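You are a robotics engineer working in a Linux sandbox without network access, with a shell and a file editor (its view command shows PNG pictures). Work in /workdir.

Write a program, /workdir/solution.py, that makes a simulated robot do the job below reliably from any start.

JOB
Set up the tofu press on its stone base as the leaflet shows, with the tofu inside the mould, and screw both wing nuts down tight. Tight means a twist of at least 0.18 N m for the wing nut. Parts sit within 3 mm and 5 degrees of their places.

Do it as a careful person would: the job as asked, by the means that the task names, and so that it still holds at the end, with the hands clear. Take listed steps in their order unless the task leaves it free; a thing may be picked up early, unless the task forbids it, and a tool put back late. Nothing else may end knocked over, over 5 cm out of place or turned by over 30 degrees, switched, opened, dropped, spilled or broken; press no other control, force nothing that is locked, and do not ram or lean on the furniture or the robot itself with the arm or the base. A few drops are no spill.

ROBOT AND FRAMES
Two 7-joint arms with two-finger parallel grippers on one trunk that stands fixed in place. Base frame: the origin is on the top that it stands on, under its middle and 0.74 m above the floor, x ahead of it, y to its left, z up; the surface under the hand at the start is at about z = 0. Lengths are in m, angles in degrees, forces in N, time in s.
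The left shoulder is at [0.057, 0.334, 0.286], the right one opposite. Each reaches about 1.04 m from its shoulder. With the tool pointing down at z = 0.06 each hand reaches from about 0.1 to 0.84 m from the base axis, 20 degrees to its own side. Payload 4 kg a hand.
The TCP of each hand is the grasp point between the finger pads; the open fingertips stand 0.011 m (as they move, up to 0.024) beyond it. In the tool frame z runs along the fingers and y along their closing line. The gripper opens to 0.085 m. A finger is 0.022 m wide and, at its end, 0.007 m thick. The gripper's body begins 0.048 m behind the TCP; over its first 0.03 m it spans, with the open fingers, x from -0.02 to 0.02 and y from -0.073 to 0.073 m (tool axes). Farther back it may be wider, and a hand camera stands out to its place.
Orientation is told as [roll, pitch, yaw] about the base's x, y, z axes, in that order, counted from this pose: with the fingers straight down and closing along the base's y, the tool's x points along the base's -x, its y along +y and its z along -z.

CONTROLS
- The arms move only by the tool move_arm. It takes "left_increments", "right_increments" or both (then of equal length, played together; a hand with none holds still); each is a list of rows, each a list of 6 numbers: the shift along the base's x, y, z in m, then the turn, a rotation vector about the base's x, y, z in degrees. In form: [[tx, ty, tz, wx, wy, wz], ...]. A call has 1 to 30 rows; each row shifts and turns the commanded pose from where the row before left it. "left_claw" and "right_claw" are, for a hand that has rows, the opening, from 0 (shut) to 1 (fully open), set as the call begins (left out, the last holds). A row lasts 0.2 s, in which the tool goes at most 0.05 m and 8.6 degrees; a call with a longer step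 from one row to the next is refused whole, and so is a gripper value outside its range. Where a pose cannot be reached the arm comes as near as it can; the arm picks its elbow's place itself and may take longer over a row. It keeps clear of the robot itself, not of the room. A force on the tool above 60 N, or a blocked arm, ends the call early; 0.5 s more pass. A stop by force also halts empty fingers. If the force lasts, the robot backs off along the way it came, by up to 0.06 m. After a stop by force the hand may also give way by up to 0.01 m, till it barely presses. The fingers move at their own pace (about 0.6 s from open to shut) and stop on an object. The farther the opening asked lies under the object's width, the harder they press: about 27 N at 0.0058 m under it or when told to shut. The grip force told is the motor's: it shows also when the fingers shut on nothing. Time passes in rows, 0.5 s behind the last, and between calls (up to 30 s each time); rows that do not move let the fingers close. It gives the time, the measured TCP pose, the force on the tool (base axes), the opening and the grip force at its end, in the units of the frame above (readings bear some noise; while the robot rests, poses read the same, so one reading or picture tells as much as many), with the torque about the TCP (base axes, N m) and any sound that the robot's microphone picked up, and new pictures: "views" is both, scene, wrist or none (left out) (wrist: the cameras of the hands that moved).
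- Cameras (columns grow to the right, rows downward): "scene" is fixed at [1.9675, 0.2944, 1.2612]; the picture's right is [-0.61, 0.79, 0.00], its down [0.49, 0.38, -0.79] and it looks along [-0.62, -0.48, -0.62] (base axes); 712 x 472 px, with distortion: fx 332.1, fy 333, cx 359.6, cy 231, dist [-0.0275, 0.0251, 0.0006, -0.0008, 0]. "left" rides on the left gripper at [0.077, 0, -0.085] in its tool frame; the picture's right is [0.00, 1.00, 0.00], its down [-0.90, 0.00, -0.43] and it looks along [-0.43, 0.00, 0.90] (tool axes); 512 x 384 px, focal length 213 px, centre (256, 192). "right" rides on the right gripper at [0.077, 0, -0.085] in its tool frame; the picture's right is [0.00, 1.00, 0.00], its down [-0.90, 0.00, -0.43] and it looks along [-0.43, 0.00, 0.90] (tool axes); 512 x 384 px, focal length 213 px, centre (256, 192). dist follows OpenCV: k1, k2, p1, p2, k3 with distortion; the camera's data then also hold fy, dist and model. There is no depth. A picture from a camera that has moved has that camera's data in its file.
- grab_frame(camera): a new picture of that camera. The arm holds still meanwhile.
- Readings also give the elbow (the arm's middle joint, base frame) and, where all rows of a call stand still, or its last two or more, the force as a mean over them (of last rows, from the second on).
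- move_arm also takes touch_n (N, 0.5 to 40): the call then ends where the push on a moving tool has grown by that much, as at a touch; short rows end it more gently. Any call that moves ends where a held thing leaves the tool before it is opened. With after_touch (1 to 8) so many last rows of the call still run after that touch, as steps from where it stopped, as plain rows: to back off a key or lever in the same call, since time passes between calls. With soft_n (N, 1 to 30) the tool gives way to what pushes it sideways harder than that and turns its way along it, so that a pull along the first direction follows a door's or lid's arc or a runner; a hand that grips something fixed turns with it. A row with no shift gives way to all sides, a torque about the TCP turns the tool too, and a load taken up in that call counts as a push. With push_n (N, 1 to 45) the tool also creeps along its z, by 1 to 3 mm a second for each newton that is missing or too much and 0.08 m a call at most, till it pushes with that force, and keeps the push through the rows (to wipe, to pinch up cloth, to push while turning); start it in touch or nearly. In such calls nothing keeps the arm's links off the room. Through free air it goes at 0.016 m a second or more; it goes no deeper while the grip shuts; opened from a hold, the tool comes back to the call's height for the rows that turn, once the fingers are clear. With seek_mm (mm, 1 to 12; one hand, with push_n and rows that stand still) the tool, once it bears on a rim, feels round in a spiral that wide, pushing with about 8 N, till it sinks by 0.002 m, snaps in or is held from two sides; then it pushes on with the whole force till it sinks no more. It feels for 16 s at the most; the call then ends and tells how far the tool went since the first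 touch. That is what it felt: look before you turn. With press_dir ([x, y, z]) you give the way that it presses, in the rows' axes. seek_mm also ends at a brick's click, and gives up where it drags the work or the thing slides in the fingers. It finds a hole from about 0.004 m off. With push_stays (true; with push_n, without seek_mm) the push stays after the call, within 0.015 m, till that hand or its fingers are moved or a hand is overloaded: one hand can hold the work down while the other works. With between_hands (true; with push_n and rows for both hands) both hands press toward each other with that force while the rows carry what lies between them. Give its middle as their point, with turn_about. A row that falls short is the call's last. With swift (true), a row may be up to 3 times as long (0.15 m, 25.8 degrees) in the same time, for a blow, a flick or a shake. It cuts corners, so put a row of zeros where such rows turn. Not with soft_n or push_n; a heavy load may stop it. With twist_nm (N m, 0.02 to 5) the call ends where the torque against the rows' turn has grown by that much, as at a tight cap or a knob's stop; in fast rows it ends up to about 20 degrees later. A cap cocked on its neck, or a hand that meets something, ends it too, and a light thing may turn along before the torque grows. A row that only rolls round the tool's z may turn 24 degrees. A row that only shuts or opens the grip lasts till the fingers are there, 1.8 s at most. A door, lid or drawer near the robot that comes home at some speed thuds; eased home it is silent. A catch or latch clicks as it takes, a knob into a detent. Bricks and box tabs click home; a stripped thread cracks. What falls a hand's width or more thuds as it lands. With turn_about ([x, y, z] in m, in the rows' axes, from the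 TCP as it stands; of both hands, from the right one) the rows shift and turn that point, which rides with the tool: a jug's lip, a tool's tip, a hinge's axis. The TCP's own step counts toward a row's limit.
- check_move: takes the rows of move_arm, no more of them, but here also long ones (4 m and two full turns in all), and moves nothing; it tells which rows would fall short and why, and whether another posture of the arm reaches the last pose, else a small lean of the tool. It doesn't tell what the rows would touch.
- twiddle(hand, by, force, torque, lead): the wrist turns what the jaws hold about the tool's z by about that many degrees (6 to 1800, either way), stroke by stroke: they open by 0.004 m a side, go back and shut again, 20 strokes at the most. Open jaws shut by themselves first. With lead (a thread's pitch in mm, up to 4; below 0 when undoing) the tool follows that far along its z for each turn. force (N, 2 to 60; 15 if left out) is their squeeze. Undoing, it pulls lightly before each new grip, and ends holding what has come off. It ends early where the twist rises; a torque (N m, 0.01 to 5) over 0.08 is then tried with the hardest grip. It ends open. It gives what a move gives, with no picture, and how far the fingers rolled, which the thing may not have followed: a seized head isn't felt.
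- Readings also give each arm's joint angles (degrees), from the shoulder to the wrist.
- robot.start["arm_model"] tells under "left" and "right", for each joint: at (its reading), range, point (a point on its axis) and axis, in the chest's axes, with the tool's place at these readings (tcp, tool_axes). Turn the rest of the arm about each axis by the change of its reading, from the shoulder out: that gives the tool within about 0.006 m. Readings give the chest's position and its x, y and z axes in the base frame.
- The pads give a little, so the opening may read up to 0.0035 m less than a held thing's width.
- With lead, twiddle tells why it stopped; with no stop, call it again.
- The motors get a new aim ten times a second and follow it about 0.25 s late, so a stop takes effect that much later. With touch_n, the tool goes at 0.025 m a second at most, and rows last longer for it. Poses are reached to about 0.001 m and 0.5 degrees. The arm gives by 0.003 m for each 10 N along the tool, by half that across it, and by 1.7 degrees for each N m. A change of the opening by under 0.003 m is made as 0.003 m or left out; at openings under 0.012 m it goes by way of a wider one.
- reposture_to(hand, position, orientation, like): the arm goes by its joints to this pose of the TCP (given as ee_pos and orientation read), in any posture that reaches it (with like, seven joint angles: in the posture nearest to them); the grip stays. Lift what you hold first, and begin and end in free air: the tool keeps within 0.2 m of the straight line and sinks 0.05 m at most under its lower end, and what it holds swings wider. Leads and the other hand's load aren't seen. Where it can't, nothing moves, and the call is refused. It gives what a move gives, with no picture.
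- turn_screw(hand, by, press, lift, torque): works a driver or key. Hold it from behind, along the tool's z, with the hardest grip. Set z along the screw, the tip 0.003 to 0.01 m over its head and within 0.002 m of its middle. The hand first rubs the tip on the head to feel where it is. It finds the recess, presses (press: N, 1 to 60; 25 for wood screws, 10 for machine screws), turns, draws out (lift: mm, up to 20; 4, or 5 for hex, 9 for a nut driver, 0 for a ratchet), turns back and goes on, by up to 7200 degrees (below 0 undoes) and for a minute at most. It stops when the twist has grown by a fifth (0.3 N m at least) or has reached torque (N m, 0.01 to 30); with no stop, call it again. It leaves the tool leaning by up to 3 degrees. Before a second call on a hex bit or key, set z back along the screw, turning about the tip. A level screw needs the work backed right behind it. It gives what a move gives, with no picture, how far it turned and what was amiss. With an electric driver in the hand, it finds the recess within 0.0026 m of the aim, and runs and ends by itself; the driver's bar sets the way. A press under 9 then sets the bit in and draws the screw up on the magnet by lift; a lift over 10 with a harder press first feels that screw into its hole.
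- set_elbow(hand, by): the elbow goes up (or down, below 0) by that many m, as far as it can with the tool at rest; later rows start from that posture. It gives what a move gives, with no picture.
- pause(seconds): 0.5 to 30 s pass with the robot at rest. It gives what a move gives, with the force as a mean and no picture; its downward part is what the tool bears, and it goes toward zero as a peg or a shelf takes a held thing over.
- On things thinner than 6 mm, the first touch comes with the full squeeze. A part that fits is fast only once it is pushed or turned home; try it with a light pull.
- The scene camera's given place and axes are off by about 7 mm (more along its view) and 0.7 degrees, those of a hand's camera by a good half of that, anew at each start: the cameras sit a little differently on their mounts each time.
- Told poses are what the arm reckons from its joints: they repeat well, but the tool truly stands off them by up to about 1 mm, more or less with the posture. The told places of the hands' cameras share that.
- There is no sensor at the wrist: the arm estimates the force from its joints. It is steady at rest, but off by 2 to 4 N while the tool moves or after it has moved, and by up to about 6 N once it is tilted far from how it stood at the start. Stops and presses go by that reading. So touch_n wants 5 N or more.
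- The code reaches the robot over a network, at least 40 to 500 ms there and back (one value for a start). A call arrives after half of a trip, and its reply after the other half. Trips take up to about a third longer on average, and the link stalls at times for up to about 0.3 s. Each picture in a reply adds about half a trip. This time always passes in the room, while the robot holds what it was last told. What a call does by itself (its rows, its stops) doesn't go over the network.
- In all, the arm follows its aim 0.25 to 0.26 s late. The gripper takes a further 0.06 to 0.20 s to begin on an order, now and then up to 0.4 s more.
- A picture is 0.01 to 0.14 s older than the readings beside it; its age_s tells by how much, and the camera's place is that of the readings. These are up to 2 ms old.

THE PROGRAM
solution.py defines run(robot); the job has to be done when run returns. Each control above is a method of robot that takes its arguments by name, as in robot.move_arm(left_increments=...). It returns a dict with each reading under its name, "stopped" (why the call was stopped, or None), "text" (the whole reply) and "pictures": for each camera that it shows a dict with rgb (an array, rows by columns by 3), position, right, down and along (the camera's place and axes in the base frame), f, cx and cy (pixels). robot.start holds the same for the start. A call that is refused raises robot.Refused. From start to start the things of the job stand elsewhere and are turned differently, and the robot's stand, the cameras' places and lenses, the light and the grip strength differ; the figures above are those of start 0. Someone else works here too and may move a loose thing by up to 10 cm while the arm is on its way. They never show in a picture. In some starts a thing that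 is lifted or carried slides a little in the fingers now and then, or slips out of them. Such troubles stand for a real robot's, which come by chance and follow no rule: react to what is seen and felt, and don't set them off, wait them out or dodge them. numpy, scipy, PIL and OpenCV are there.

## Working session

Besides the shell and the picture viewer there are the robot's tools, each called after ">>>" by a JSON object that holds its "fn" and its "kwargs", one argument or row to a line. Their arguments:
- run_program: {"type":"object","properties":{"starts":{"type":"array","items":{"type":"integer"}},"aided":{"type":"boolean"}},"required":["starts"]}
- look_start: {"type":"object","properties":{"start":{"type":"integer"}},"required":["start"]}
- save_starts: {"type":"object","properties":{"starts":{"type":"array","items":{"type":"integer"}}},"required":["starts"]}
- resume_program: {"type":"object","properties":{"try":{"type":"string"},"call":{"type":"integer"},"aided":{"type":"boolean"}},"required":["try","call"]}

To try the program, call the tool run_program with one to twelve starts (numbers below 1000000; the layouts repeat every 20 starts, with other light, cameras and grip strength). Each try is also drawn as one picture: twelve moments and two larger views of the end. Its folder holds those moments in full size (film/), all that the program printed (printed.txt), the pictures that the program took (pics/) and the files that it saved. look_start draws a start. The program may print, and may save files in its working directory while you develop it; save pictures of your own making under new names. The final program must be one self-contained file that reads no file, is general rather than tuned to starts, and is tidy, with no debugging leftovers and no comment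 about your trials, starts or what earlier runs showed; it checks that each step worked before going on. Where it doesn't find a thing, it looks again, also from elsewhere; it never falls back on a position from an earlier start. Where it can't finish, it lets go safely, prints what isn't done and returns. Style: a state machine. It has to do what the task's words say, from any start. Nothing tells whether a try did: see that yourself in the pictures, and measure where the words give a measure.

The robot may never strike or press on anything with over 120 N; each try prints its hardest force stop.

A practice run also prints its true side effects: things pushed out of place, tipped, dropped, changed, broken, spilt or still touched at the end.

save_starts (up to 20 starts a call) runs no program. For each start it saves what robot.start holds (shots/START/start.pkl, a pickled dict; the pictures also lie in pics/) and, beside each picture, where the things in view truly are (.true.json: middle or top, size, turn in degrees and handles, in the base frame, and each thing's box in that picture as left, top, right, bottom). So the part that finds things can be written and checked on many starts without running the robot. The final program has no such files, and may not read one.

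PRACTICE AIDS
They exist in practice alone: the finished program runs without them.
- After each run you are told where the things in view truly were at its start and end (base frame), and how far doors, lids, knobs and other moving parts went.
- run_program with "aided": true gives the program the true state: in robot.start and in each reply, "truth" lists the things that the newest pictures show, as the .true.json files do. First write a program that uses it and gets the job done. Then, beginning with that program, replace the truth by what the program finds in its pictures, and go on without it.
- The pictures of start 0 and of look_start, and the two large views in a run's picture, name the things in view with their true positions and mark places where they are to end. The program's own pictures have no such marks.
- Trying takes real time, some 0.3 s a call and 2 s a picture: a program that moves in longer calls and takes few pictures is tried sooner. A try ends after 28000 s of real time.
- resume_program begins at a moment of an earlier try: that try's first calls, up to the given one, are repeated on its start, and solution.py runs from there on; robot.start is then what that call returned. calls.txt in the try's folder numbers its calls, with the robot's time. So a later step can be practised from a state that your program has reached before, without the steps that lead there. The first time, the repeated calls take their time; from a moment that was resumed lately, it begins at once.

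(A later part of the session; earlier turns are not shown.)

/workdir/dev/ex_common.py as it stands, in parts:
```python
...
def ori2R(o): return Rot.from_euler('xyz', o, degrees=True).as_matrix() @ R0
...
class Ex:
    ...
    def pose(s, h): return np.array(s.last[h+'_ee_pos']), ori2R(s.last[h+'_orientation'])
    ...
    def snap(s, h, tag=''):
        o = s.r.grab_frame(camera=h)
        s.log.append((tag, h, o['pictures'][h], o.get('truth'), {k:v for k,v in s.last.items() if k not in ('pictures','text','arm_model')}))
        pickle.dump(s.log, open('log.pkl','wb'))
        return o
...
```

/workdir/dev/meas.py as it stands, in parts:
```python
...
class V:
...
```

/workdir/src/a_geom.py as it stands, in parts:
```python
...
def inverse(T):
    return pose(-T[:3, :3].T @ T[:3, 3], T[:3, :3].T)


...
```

View /workdir/v/a.png

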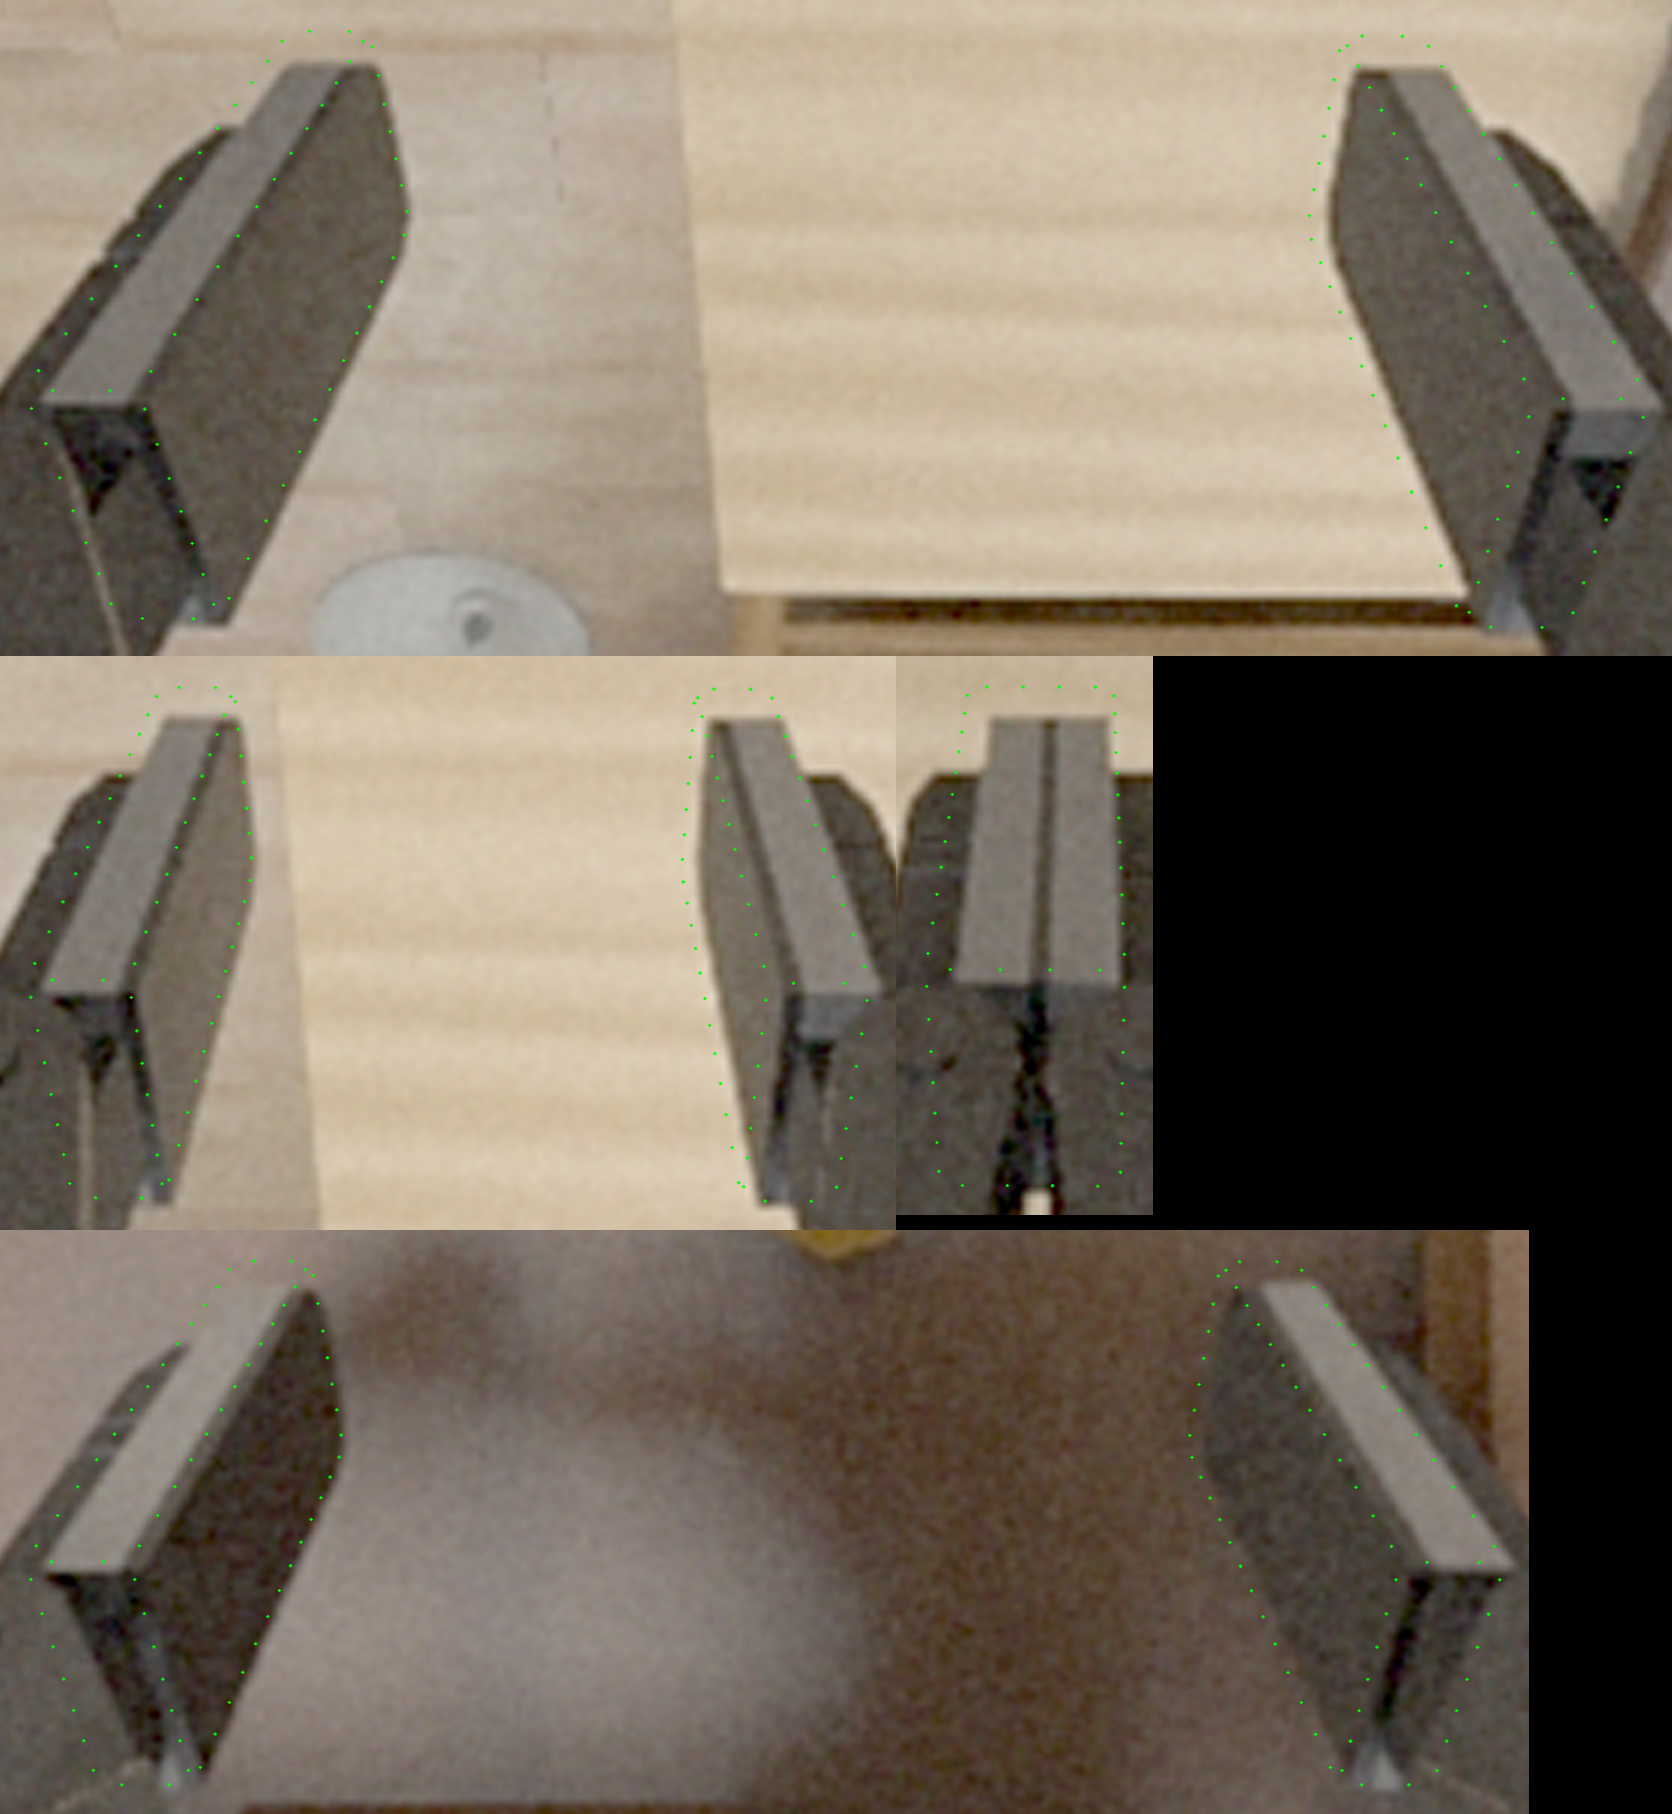

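>>> {"fn": "resume_program", "kwargs": {
  "try": "005_start0",
  "call": 47,
  "aided": true
}}

```text
start 0: the program ran to its end; ended at 104 s after 33 calls; force stops 0; side effects: tofu nut0 is still touched; picture: runs/006_start0/film.png
truly, at the start (base frame, m): stone press base middle [0.471, 0.059, 0.076], turned -20.0 degrees; drain board middle [0.558, -0.219, 0.019], turned 88.0 degrees; block of tofu middle [0.444, -0.264, 0.023], turned 88.0 degrees; pressing board middle [0.363, -0.261, 0.024], turned 88.0 degrees; round pressure block middle [0.446, -0.144, 0.023], turned 88.0 degrees; press crossbar middle [0.474, 0.45, 0.02], turned -180.0 degrees; long mould board middle [0.489, 0.33, 0.035], turned 90.0 degrees; short mould board middle [0.589, 0.33, 0.035], turned 90.0 degrees; long mould board middle [0.439, 0.33, 0.035], turned 90.0 degrees; short mould board middle [0.539, 0.33, 0.035], turned 90.0 degrees; wing nut middle [0.378, -0.115, 0.014], turned 25.0 degrees; wing nut middle [0.342, 0.364, 0.014], turned -170.0 degrees; tofu press leaflet middle [0.184, -0.015, 0.133], turned 93.0 degrees; mould board tray middle [0.474, 0.365, 0.009], turned 90.0 degrees; tofu tray middle [0.478, -0.216, 0.007], turned 88.0 degrees
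truly, at the end (base frame, m): stone press base middle [0.471, 0.059, 0.076], turned -20.0 degrees; drain board middle [0.558, -0.219, 0.019], turned 88.0 degrees; block of tofu middle [0.444, -0.264, 0.023], turned 88.0 degrees; pressing board middle [0.363, -0.261, 0.024], turned 88.0 degrees; round pressure block middle [0.446, -0.144, 0.023], turned 88.0 degrees; press crossbar middle [0.474, 0.45, 0.02], turned -180.0 degrees; long mould board middle [0.489, 0.33, 0.035], turned 90.0 degrees; short mould board middle [0.589, 0.33, 0.035], turned 90.0 degrees; long mould board middle [0.439, 0.33, 0.035], turned 90.0 degrees; short mould board middle [0.539, 0.33, 0.035], turned 90.0 degrees; wing nut middle [0.569, 0.023, 0.153], turned -176.0 degrees; wing nut middle [0.342, 0.364, 0.014], turned -170.0 degrees; tofu tray middle [0.478, -0.216, 0.007], turned 88.0 degrees; mould board tray middle [0.474, 0.365, 0.009], turned 90.0 degrees; tofu press leaflet middle [0.184, -0.015, 0.133], turned 93.0 degrees
 0.0242, 0.1748]
right_orientation: [-0.3, -0.4, -90.2]
right_ft_force: [0.4, 0.5, -0.3]
right_moment: [0.09, 0.32, 0.15]
right_grip_width: 0.0436
right_grasp_force: 26.5
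right_joint angles: [21.2, 53.6, -35.6, 54.1, 28.5, 80.0, 39.9]
right_elbow: [0.3763, -0.214, 0.5392]
right joints allow a turn about the tool's z of: [240.0, -150.0]
chest position: [0.0002, 0.0, 0.2859]
chest axes: [[1.0, 0.0, 0.0], [0.0, 1.0, 0.0], [0.0, 0.0, 1.0]]
[ 0.0e+00  0.0e+00 -6.0e-04  0.0e+00  0.0e+00 -4.4e+01] {} -> [0.5692, 0.0237, 0.1727] [0.0, -0.4, -134.0] F [-0.8, -0.1, -1.6] M [0.28, -0.04, 0.13] w 0.0436 26.4 None 97.4 {}
[ 0.0e+00  0.0e+00 -6.0e-04  0.0e+00  0.0e+00 -4.4e+01] {} -> [0.5693, 0.0233, 0.1725] [0.0, -0.2, -178.1] F [-1.1, -1.6, -1.8] M [-0.22, 0.03, 0.3] w 0.0436 27.0 None 98.9 {}
[ 0.0e+00  0.0e+00 -6.0e-04  0.0e+00  0.0e+00 -4.4e+01] {} -> [0.5692, 0.0229, 0.1725] [-0.1, -0.1, 137.9] F [-3.3, -2.5, 1.3] M [-0.2, 0.05, 0.15] w 0.0436 27.0 None 100.3 {}
[ 0.0e+00  0.0e+00 -6.0e-04  0.0e+00  0.0e+00 -4.4e+01] {} -> [0.5689, 0.0228, 0.1724] [0.0, 0.0, 94.0] F [-1.9, -3.1, 1.7] M [0.01, 0.1, 0.09] w 0.0436 26.5 None 101.8 {}
time: 101.8
left_ee_pos: [0.4597, 0.2893, 0.3291]
left_orientation: [0.0, 0.0, 0.1]
left_ft_force: [0.1, -1.5, -1.2]
left_moment: [0.18, -0.04, -0.01]
left_grip_width: 0.0851
left_grasp_force: 0.0
left_joint angles: [-38.4, 24.6, -66.1, 86.3, 22.5, 83.7, 151.7]
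left_elbow: [0.187, 0.4431, 0.6709]
right_ee_pos: [0.5689, 0.0228, 0.1724]
right_orientation: [0.0, 0.0, 94.0]
right_ft_force: [-1.9, -3.1, 1.7]
right_moment: [0.01, 0.1, 0.09]
right_grip_width: 0.0436
right_grasp_force: 26.5
right_joint angles: [35.8, 48.6, 2.8, 56.6, -2.1, 74.9, -119.4]
right_elbow: [0.319, -0.1499, 0.564]
right joints allow a turn about the tool's z of: [70.0, -320.0]
chest position: [0.0002, 0.0, 0.2859]
chest axes: [[1.0, 0.0, 0.0], [0.0, 1.0, 0.0], [0.0, 0.0, 1.0]]
[{'name': 'wing nut', 'centre': [0.569, 0.023, 0.153], 'size': [0.044, 0.018, 0.023], 'yaw': -176.0, 'tilt': 0, 'foot_top_z': [0.141, 0.165]}, {'name': 'wing nut', 'centre': [0.342, 0.364, 0.014], 'size': [0.044, 0.018, 0.023], 'yaw': -170.0, 'tilt': 90, 'foot_top_z': [-0.002, 0.029]}]
[0.    0.    0.002 0.    0.    0.   ] {} -> [0.5689, 0.0228, 0.1724] [0.0, 0.1, 94.0] F [-1.2, -2.5, -0.9] M [0.01, 0.05, 0.09] w 0.0436 26.9 None 103.0 {}
[ 0.     0.    -0.002  0.     0.     0.   ] {} -> [0.5689, 0.0228, 0.1724] [0.0, 0.1, 94.0] F [-1.8, -3.0, 1.7] M [-0.04, 0.13, 0.1] w 0.0436 26.6 None 104.1 {}
```

```bash
cd /workdir; grep -v "^\[{\|^left\|^chest" runs/006_start0/printed.txt | cut -c1-700 | head -32; python3 -c "
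import pickle,cv2,numpy as np
L=pickle.load(open('runs/006_start0/log.pkl','rb'))
ims=[cv2.resize(np.ascontiguousarray(l[2]['rgb'][150:310,160:350,::-1]),None,fx=2.6,fy=2.6,interpolation=cv2.INTER_CUBIC) for l in L]
while len(ims)%4: ims.append(ims[0]*0)
cv2.imwrite('v/a.png',np.vstack([np.hstack(ims[4*j:4*j+4]) for j in range(len(ims)//4)]))
"
```

```text
{'stopped': None, 'text': 'right hand would fall short: row 3, 4 (row 3: joint 4 at its end (1 is at the shoulder); short by 0.41 m and 0.0 degrees; another posture of the arm reaches the last pose)', 'right hand would fall short': 'row 3, 4 (row 3: joint 4 at its end (1 is at the shoulder); short by 0.41 m and 0.0 degrees; another posture of the arm reaches the last pose)', 'pictures': {}}
{'stopped': None, 'text': 'every row is in reach', 'every row is in reach': '', 'pictures': {}}
{'stopped': None, 'text': 'right hand would fall short: row 1 (row 1: joint 7 at its end (1 is at the shoulder); short by 0.066 m and 66.0 degrees; another posture of the arm reaches the last pose)', 'right hand would fall short': 'row 1 (row 1: joint 7 at its end (1 is at the shoulder); short by 0.066 m and 66.0 degrees; another posture of the arm reaches the last pose)', 'pictures': {}}
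go right [ 0.54 -0.48  0.1 ] err [0.9 0.7 0.8] aerr 0.42 F [-0.6, -0.3, 1.3] w 0.0605 J [-34.4, 42.7, -28.2, 90.3, 23.3, 53.3, 58.4]
go right [ 0.5015 -0.5597  0.065 ] err [-0.3 -0.4 -0.3] aerr 0.33 F [-0.2, -0.1, 0.0] w 0.0605 J [-44.1, 45.1, -26.8, 93.7, 25.7, 47.3, 66.7]
go right [ 0.54  -0.493  0.06 ] err [-0.6 -0.2 -0.4] aerr 0.32 F [1.0, 0.1, -0.9] w 0.0605 J [-20.4, 43.1, -2.5, 92.6, 2.6, 44.4, -13.5]
go right [ 0.54   -0.493   0.0274] err [0.1 0.5 0.1] aerr 0.17 F [-1.2, 0.3, -0.3] w 0.0605 J [-20.2, 46.4, -2.3, 93.4, 2.7, 40.4, -13.5]
claw right 0 0.018 27.3
claw right 0.06 0.0605 0.1
go right [ 0.54  -0.493  0.06 ] err [ 0.9  0.3 -0.1] aerr 0.17 F [-0.4, 0.6, 0.0] w 0.0605 J [-20.5, 43.2, -2.6, 92.3, 2.3, 44.7, -13.0]
go right [ 0.54  -0.493  0.06 ] err [-1.5 -0.2 -0.6] aerr 0.17 F [-0.1, 0.6, -1.5] w 0.0605 J [-34.5, 46.2, -25.7, 92.0, 25.1, 47.7, 58.5]
go right [ 0.54   -0.493   0.0301] err [0.6 1.2 0.2] aerr 0.2 F [0.0, 1.8, 0.5] w 0.0605 J [-33.3, 49.1, -24.2, 92.5, 26.3, 44.4, 57.3]
claw right 0 0.0436 26.4
go right [ 0.54  -0.493  0.25 ] err [ 0.  -0.8 -0.1] aerr 0.36 F [0.0, 0.3, -0.8] w 0.0436 J [-37.9, 33.1, -32.6, 77.2, 17.7, 74.4, 64.9]
go right [0.5691 0.0241 0.2431] err [ 0.2 -0.9 -0.7] aerr 0.37 F [0.2, 1.1, -0.6] w 0.0436 J [22.9, 50.9, -34.9, 45.8, 26.4, 89.4, 43.0]
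go right [0.5691 0.0241 0.1891] err [-0.1  1.   0.3] aerr 0.37 F [0.8, 0.6, -1.2] w 0.0436 J [20.9, 52.7, -36.2, 53.4, 28.1, 81.1, 40.2]
go right [0.5691 0.0241 0.1891] err [-0.2 -1.1  0.1] aerr 0.37 F [0.8, 1.0, -1.5] w 0.0436 J [20.7, 52.5, -36.3, 53.7, 28.1, 80.9, 40.3]
go right [0.5691 0.0241 0.1891] err [0.  0.8 0.4] aerr 0.37 F [0.8, 0.0, -1.2] w 0.0436 J [21.2, 52.6, -36.1, 53.4, 28.5, 81.1, 40.5]
go right [0.5691 0.0241 0.1891] err [0.8 0.2 0.3] aerr 0.49 F [0.8, 0.3, -1.0] w 0.0436 J [21.4, 53.0, -35.9, 52.5, 28.3, 82.0, 40.3]
[ 0.     0.    -0.014  0.     0.     0.   ] {'touch_n': 6} -> [0.5694, 0.0242, 0.1748] [-0.3, -0.4, -90.2] F [0.4, 0.5, -0.3] M [0.09, 0.32, 0.15] w 0.0436 26.5 None 95.7 {}
time: 95.7
right_ee_pos: [0.5694, 0.0242, 0.1748]
right_orientation: [-0.3, -0.4, -90.2]
right_ft_force: [0.4, 0.5, -0.3]
right_moment: [0.09, 0.32, 0.15]
right_grip_width: 0.0436
right_grasp_force: 26.5
right_joint angles: [21.2, 53.6, -35.6, 54.1, 28.5, 80.0, 39.9]
right_elbow: [0.3763, -0.214, 0.5392]
right joints allow a turn about the tool's z of: [240.0, -150.0]
[ 0.0e+00  0.0e+00 -6.0e-04  0.0e+00  0.0e+00 -4.4e+01] {} -> [0.5692, 0.0237, 0.1727] [0.0, -0.4, -134.0] F [-0.8, -0.1, -1.6] M [0.28, -0.04, 0.13] w 0.0436 26.4 None 97.4 {}
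[ 0.0e+00  0.0e+00 -6.0e-04  0.0e+00  0.0e+00 -4.4e+01] {} -> [0.5693, 0.0233, 0.1725] [0.0, -0.2, -178.1] F [-1.1, -1.6, -1.8] M [-0.22, 0.03, 0.3] w 0.0436 27.0 None 98.9 {}
```

View /workdir/v/a.png

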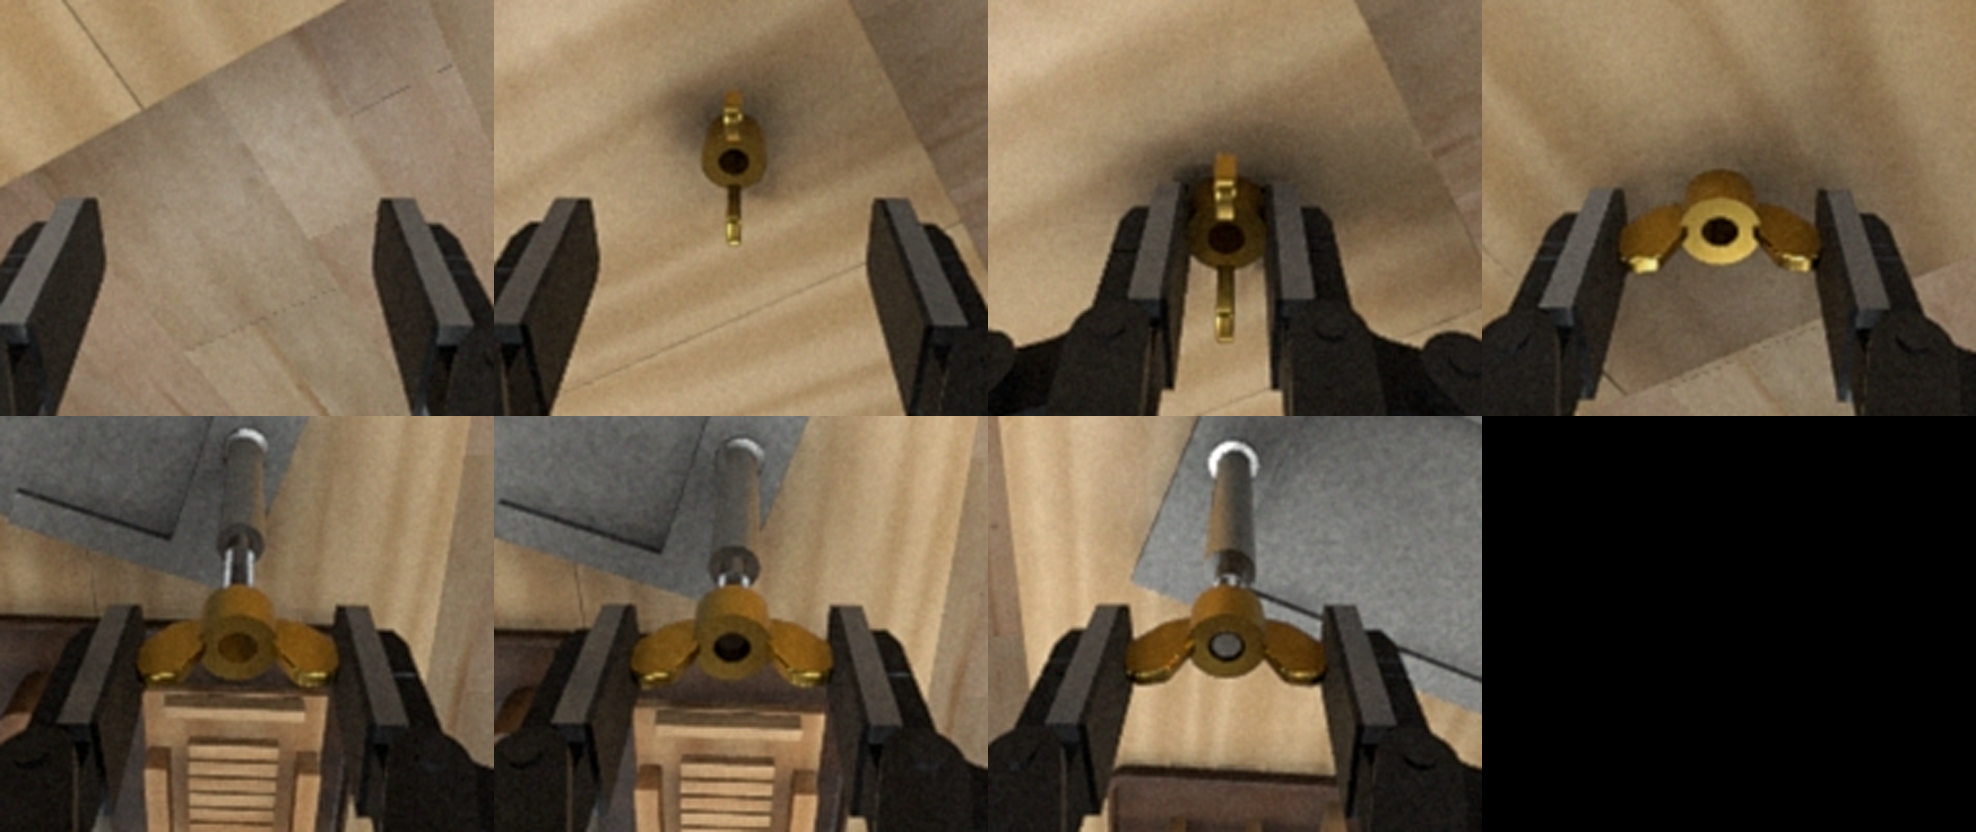

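```bash
cd /workdir/dev; cat > m5.py <<'EOF'
from meas import *
from ex_common import ori2R
np.set_printoptions(precision=2,suppress=True,linewidth=150)
L=pickle.load(open('/workdir/runs/004_start0/log.pkl','rb'))
for l in L[::2]:
    v=V(l[2],l[1]); h=l[1]; T=pose(l[4][h+'_ee_pos'],ori2R(l[4][h+'_orientation']))
    C=inverse(T)@v.T0; d=(C[:3,3]-[.077,0,-.085])*1000
    print(h,d,T[:3,:3]@d,np.degrees(Rotation.from_matrix(C[:3,:3]@np.array([[0,-.9025,-.4307],[1,0,0],[0,-.4307,.9025]]).T).as_rotvec()),l[4][h+'_orientation'])
for i in range(8):
    s=pickle.load(open(f'/workdir/shots/{i}/start.pkl','rb'))
    for h in ('left','right'):
        v=V(s['pictures'][h],h); T=pose(s[h+'_ee_pos'],ori2R(s[h+'_orientation'])); C=inverse(T)@v.T0; print(i,h,(C[:3,3])*1000,end=' ')
    print()
EOF
python3 m5.py
cat > ex5.py <<'EOF'
def run(robot):
    e = Ex(robot); h='right'
    def show(L):
        e.last=L
        print(L['right_ee_pos'],L['right_orientation'],'F',L['right_ft_force'],'M',L['right_moment'],'w',L['right_grip_width'],L['stopped'],L['time'],[x for x in L['text'].split('\n') if not x.startswith(('left','right_','chest','time'))])
        print([(t['centre'],t['yaw'],t['foot_top_z']) for t in e.snap(h,'turned')['truth'] if t['name']=='wing nut' and t['centre'][2]>0.1])
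    show(robot.twiddle(hand='right',by=720,lead=1.25,torque=0.25))
    show(robot.twiddle(hand='right',by=1800,lead=1.25,torque=0.25))
    show(robot.twiddle(hand='right',by=1800,lead=1.25,torque=0.25))
EOF
cd ..; cat dev/ex_common.py dev/ex5.py > solution.py; tail -1 runs/006_start0/calls.txt
```

```text
right [-0.67  1.16  1.37] [ 0.01  1.16 -1.53] [ 0.11  0.05 -0.03] [0.1, 25.6, 0.2]
right [0.56 0.4  1.38] [ 0.4   1.1  -1.01] [ 0.02 -0.01 -0.07] [-0.3, 25.4, -90.1]
right [ 1.16 -1.15  0.71] [ 1.09  1.15 -0.8 ] [ 0.02 -0.   -0.04] [0.1, -4.7, 180.0]
right [1.13 1.05 0.81] [ 1.05  1.07 -0.9 ] [0.04 0.07 0.02] [0.0, -4.5, -89.9]
right [-0.71  0.91  0.34] [ 0.5   0.91 -0.61] [-0.07 -0.01 -0.08] [-0.1, 25.4, 0.1]
right [0.6  0.96 1.01] [ 0.53  1.   -1.  ] [ 0.02  0.02 -0.15] [0.0, 0.3, -60.3]
right [0.87 0.15 1.2 ] [ 0.59  1.17 -0.71] [-0.08  0.13 -0.06] [-0.1, 25.4, -110.1]
right [-1.09  0.91  0.54] [ 1.02  0.6  -0.95] [0.04 0.04 0.06] [0.2, 25.3, -19.8]
left [-0.13  0.64  2.34] [-0.89  0.64 -2.17] [ 0.04 -0.01 -0.1 ] [0.0, 25.5, -0.1]
left [-0.95  0.18  1.28] [-0.18  0.31 -1.57] [0.01 0.01 0.05] [-0.1, 25.5, 90.4]
left [-0.8  -0.26  1.36] [-1.02  0.25 -1.21] [0.07 0.03 0.1 ] [0.3, -9.7, 180.0]
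left [-1.28  0.49  0.84] [-0.48  0.8  -1.31] [ 0.05  0.05 -0.03] [0.0, 25.4, 89.8]
left [0.41 0.79 0.93] [-0.07  0.8  -1.01] [-0.05  0.05  0.13] [0.2, -19.9, 0.0]
left [-0.67  1.33  1.7 ] [-1.35  0.65 -1.7 ] [ 0.04 -0.06  0.  ] [0.3, 0.3, 90.3]
0 left [ 77.     0.63 -83.6 ] 0 right [ 76.1   1.  -84.1] 
1 left [ 76.1   -0.07 -84.  ] 1 right [ 76.86  -0.97 -84.44] 
2 left [ 76.    0.4 -84. ] 2 right [ 75.75  -1.   -84.23] 
3 left [ 76.3   -0.63 -83.8 ] 3 right [ 76.7  -1.  -84.2] 
4 left [ 76.4  -1.  -84. ] 4 right [ 78.1  -1.2 -84.1] 
5 left [ 77.5    0.01 -83.9 ] 5 right [ 77.5    0.84 -84.1 ] 
6 left [ 76.5   -0.88 -83.7 ] 6 right [ 78.    -1.09 -84.4 ] 
7 left [ 77.8   0.1 -83.5] 7 right [ 77.1   1.2 -84.1] 
80 104.1 s move_arm
```

>>> {"fn": "resume_program", "kwargs": {
  "try": "006_start0",
  "call": 80,
  "aided": true
}}

```text
start 0: the program ran to its end; ended at 283 s after 6 calls; force stops 0; side effects: tofu nut0 is still touched; picture: runs/007_start0/film.png
truly, at the start (base frame, m): stone press base middle [0.471, 0.059, 0.076], turned -20.0 degrees; drain board middle [0.558, -0.219, 0.019], turned 88.0 degrees; block of tofu middle [0.444, -0.264, 0.023], turned 88.0 degrees; pressing board middle [0.363, -0.261, 0.024], turned 88.0 degrees; round pressure block middle [0.446, -0.144, 0.023], turned 88.0 degrees; press crossbar middle [0.474, 0.45, 0.02], turned -180.0 degrees; long mould board middle [0.489, 0.33, 0.035], turned 90.0 degrees; short mould board middle [0.589, 0.33, 0.035], turned 90.0 degrees; long mould board middle [0.439, 0.33, 0.035], turned 90.0 degrees; short mould board middle [0.539, 0.33, 0.035], turned 90.0 degrees; wing nut middle [0.378, -0.115, 0.014], turned 25.0 degrees; wing nut middle [0.342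, 0.364, 0.014], turned -170.0 degrees; tofu press leaflet middle [0.184, -0.015, 0.133], turned 93.0 degrees; mould board tray middle [0.474, 0.365, 0.009], turned 90.0 degrees; tofu tray middle [0.478, -0.216, 0.007], turned 88.0 degrees
truly, at the end (base frame, m): stone press base middle [0.472, 0.059, 0.076], turned -20.0 degrees; drain board middle [0.558, -0.219, 0.019], turned 88.0 degrees; block of tofu middle [0.444, -0.264, 0.023], turned 88.0 degrees; pressing board middle [0.363, -0.261, 0.024], turned 88.0 degrees; round pressure block middle [0.446, -0.144, 0.023], turned 88.0 degrees; press crossbar middle [0.474, 0.45, 0.02], turned -180.0 degrees; long mould board middle [0.489, 0.33, 0.035], turned 90.0 degrees; short mould board middle [0.589, 0.33, 0.035], turned 90.0 degrees; long mould board middle [0.439, 0.33, 0.035], turned 90.0 degrees; short mould board middle [0.539, 0.33, 0.035], turned 90.0 degrees; wing nut middle [0.569, 0.023, 0.146], turned -22.0 degrees; wing nut middle [0.342, 0.364, 0.014], turned -170.0 degrees; tofu tray middle [0.478, -0.216, 0.007], turned 88.0 degrees; mould board tray middle [0.474, 0.365, 0.009], turned 90.0 degrees; tofu press leaflet middle [0.184, -0.015, 0.133], turned 93.0 degrees
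[0.5689, 0.023, 0.1704] [-0.4, 0.5, 93.7] F [0.7, 0.6, -0.6] M [-0.06, 0.1, 0.04] w 0.0645 None 163.4 ['fingers rolled: 720.0', 'strokes: 5']
[([0.569, 0.023, 0.151], -176.0, [0.139, 0.162])]
[0.5691, 0.0234, 0.1685] [-0.4, 0.0, 44.3] F [-0.7, 2.1, 0.9] M [-0.29, 0.03, 0.0] w 0.0645 None 225.3 ['fingers rolled: 770.0', 'strokes: 5']
[([0.569, 0.023, 0.148], 135.0, [0.136, 0.159])]
[0.5687, 0.0237, 0.1635] [0.5, 0.8, 128.8] F [0.4, 1.1, 1.4] M [-0.02, 0.22, 0.37] w 0.0172 the grip shut on nothing 283.1 ['fingers rolled: 501.0', 'strokes: 4', 'stopped: the grip shut on nothing']
[([0.569, 0.023, 0.146], -22.0, [0.134, 0.158])]
```

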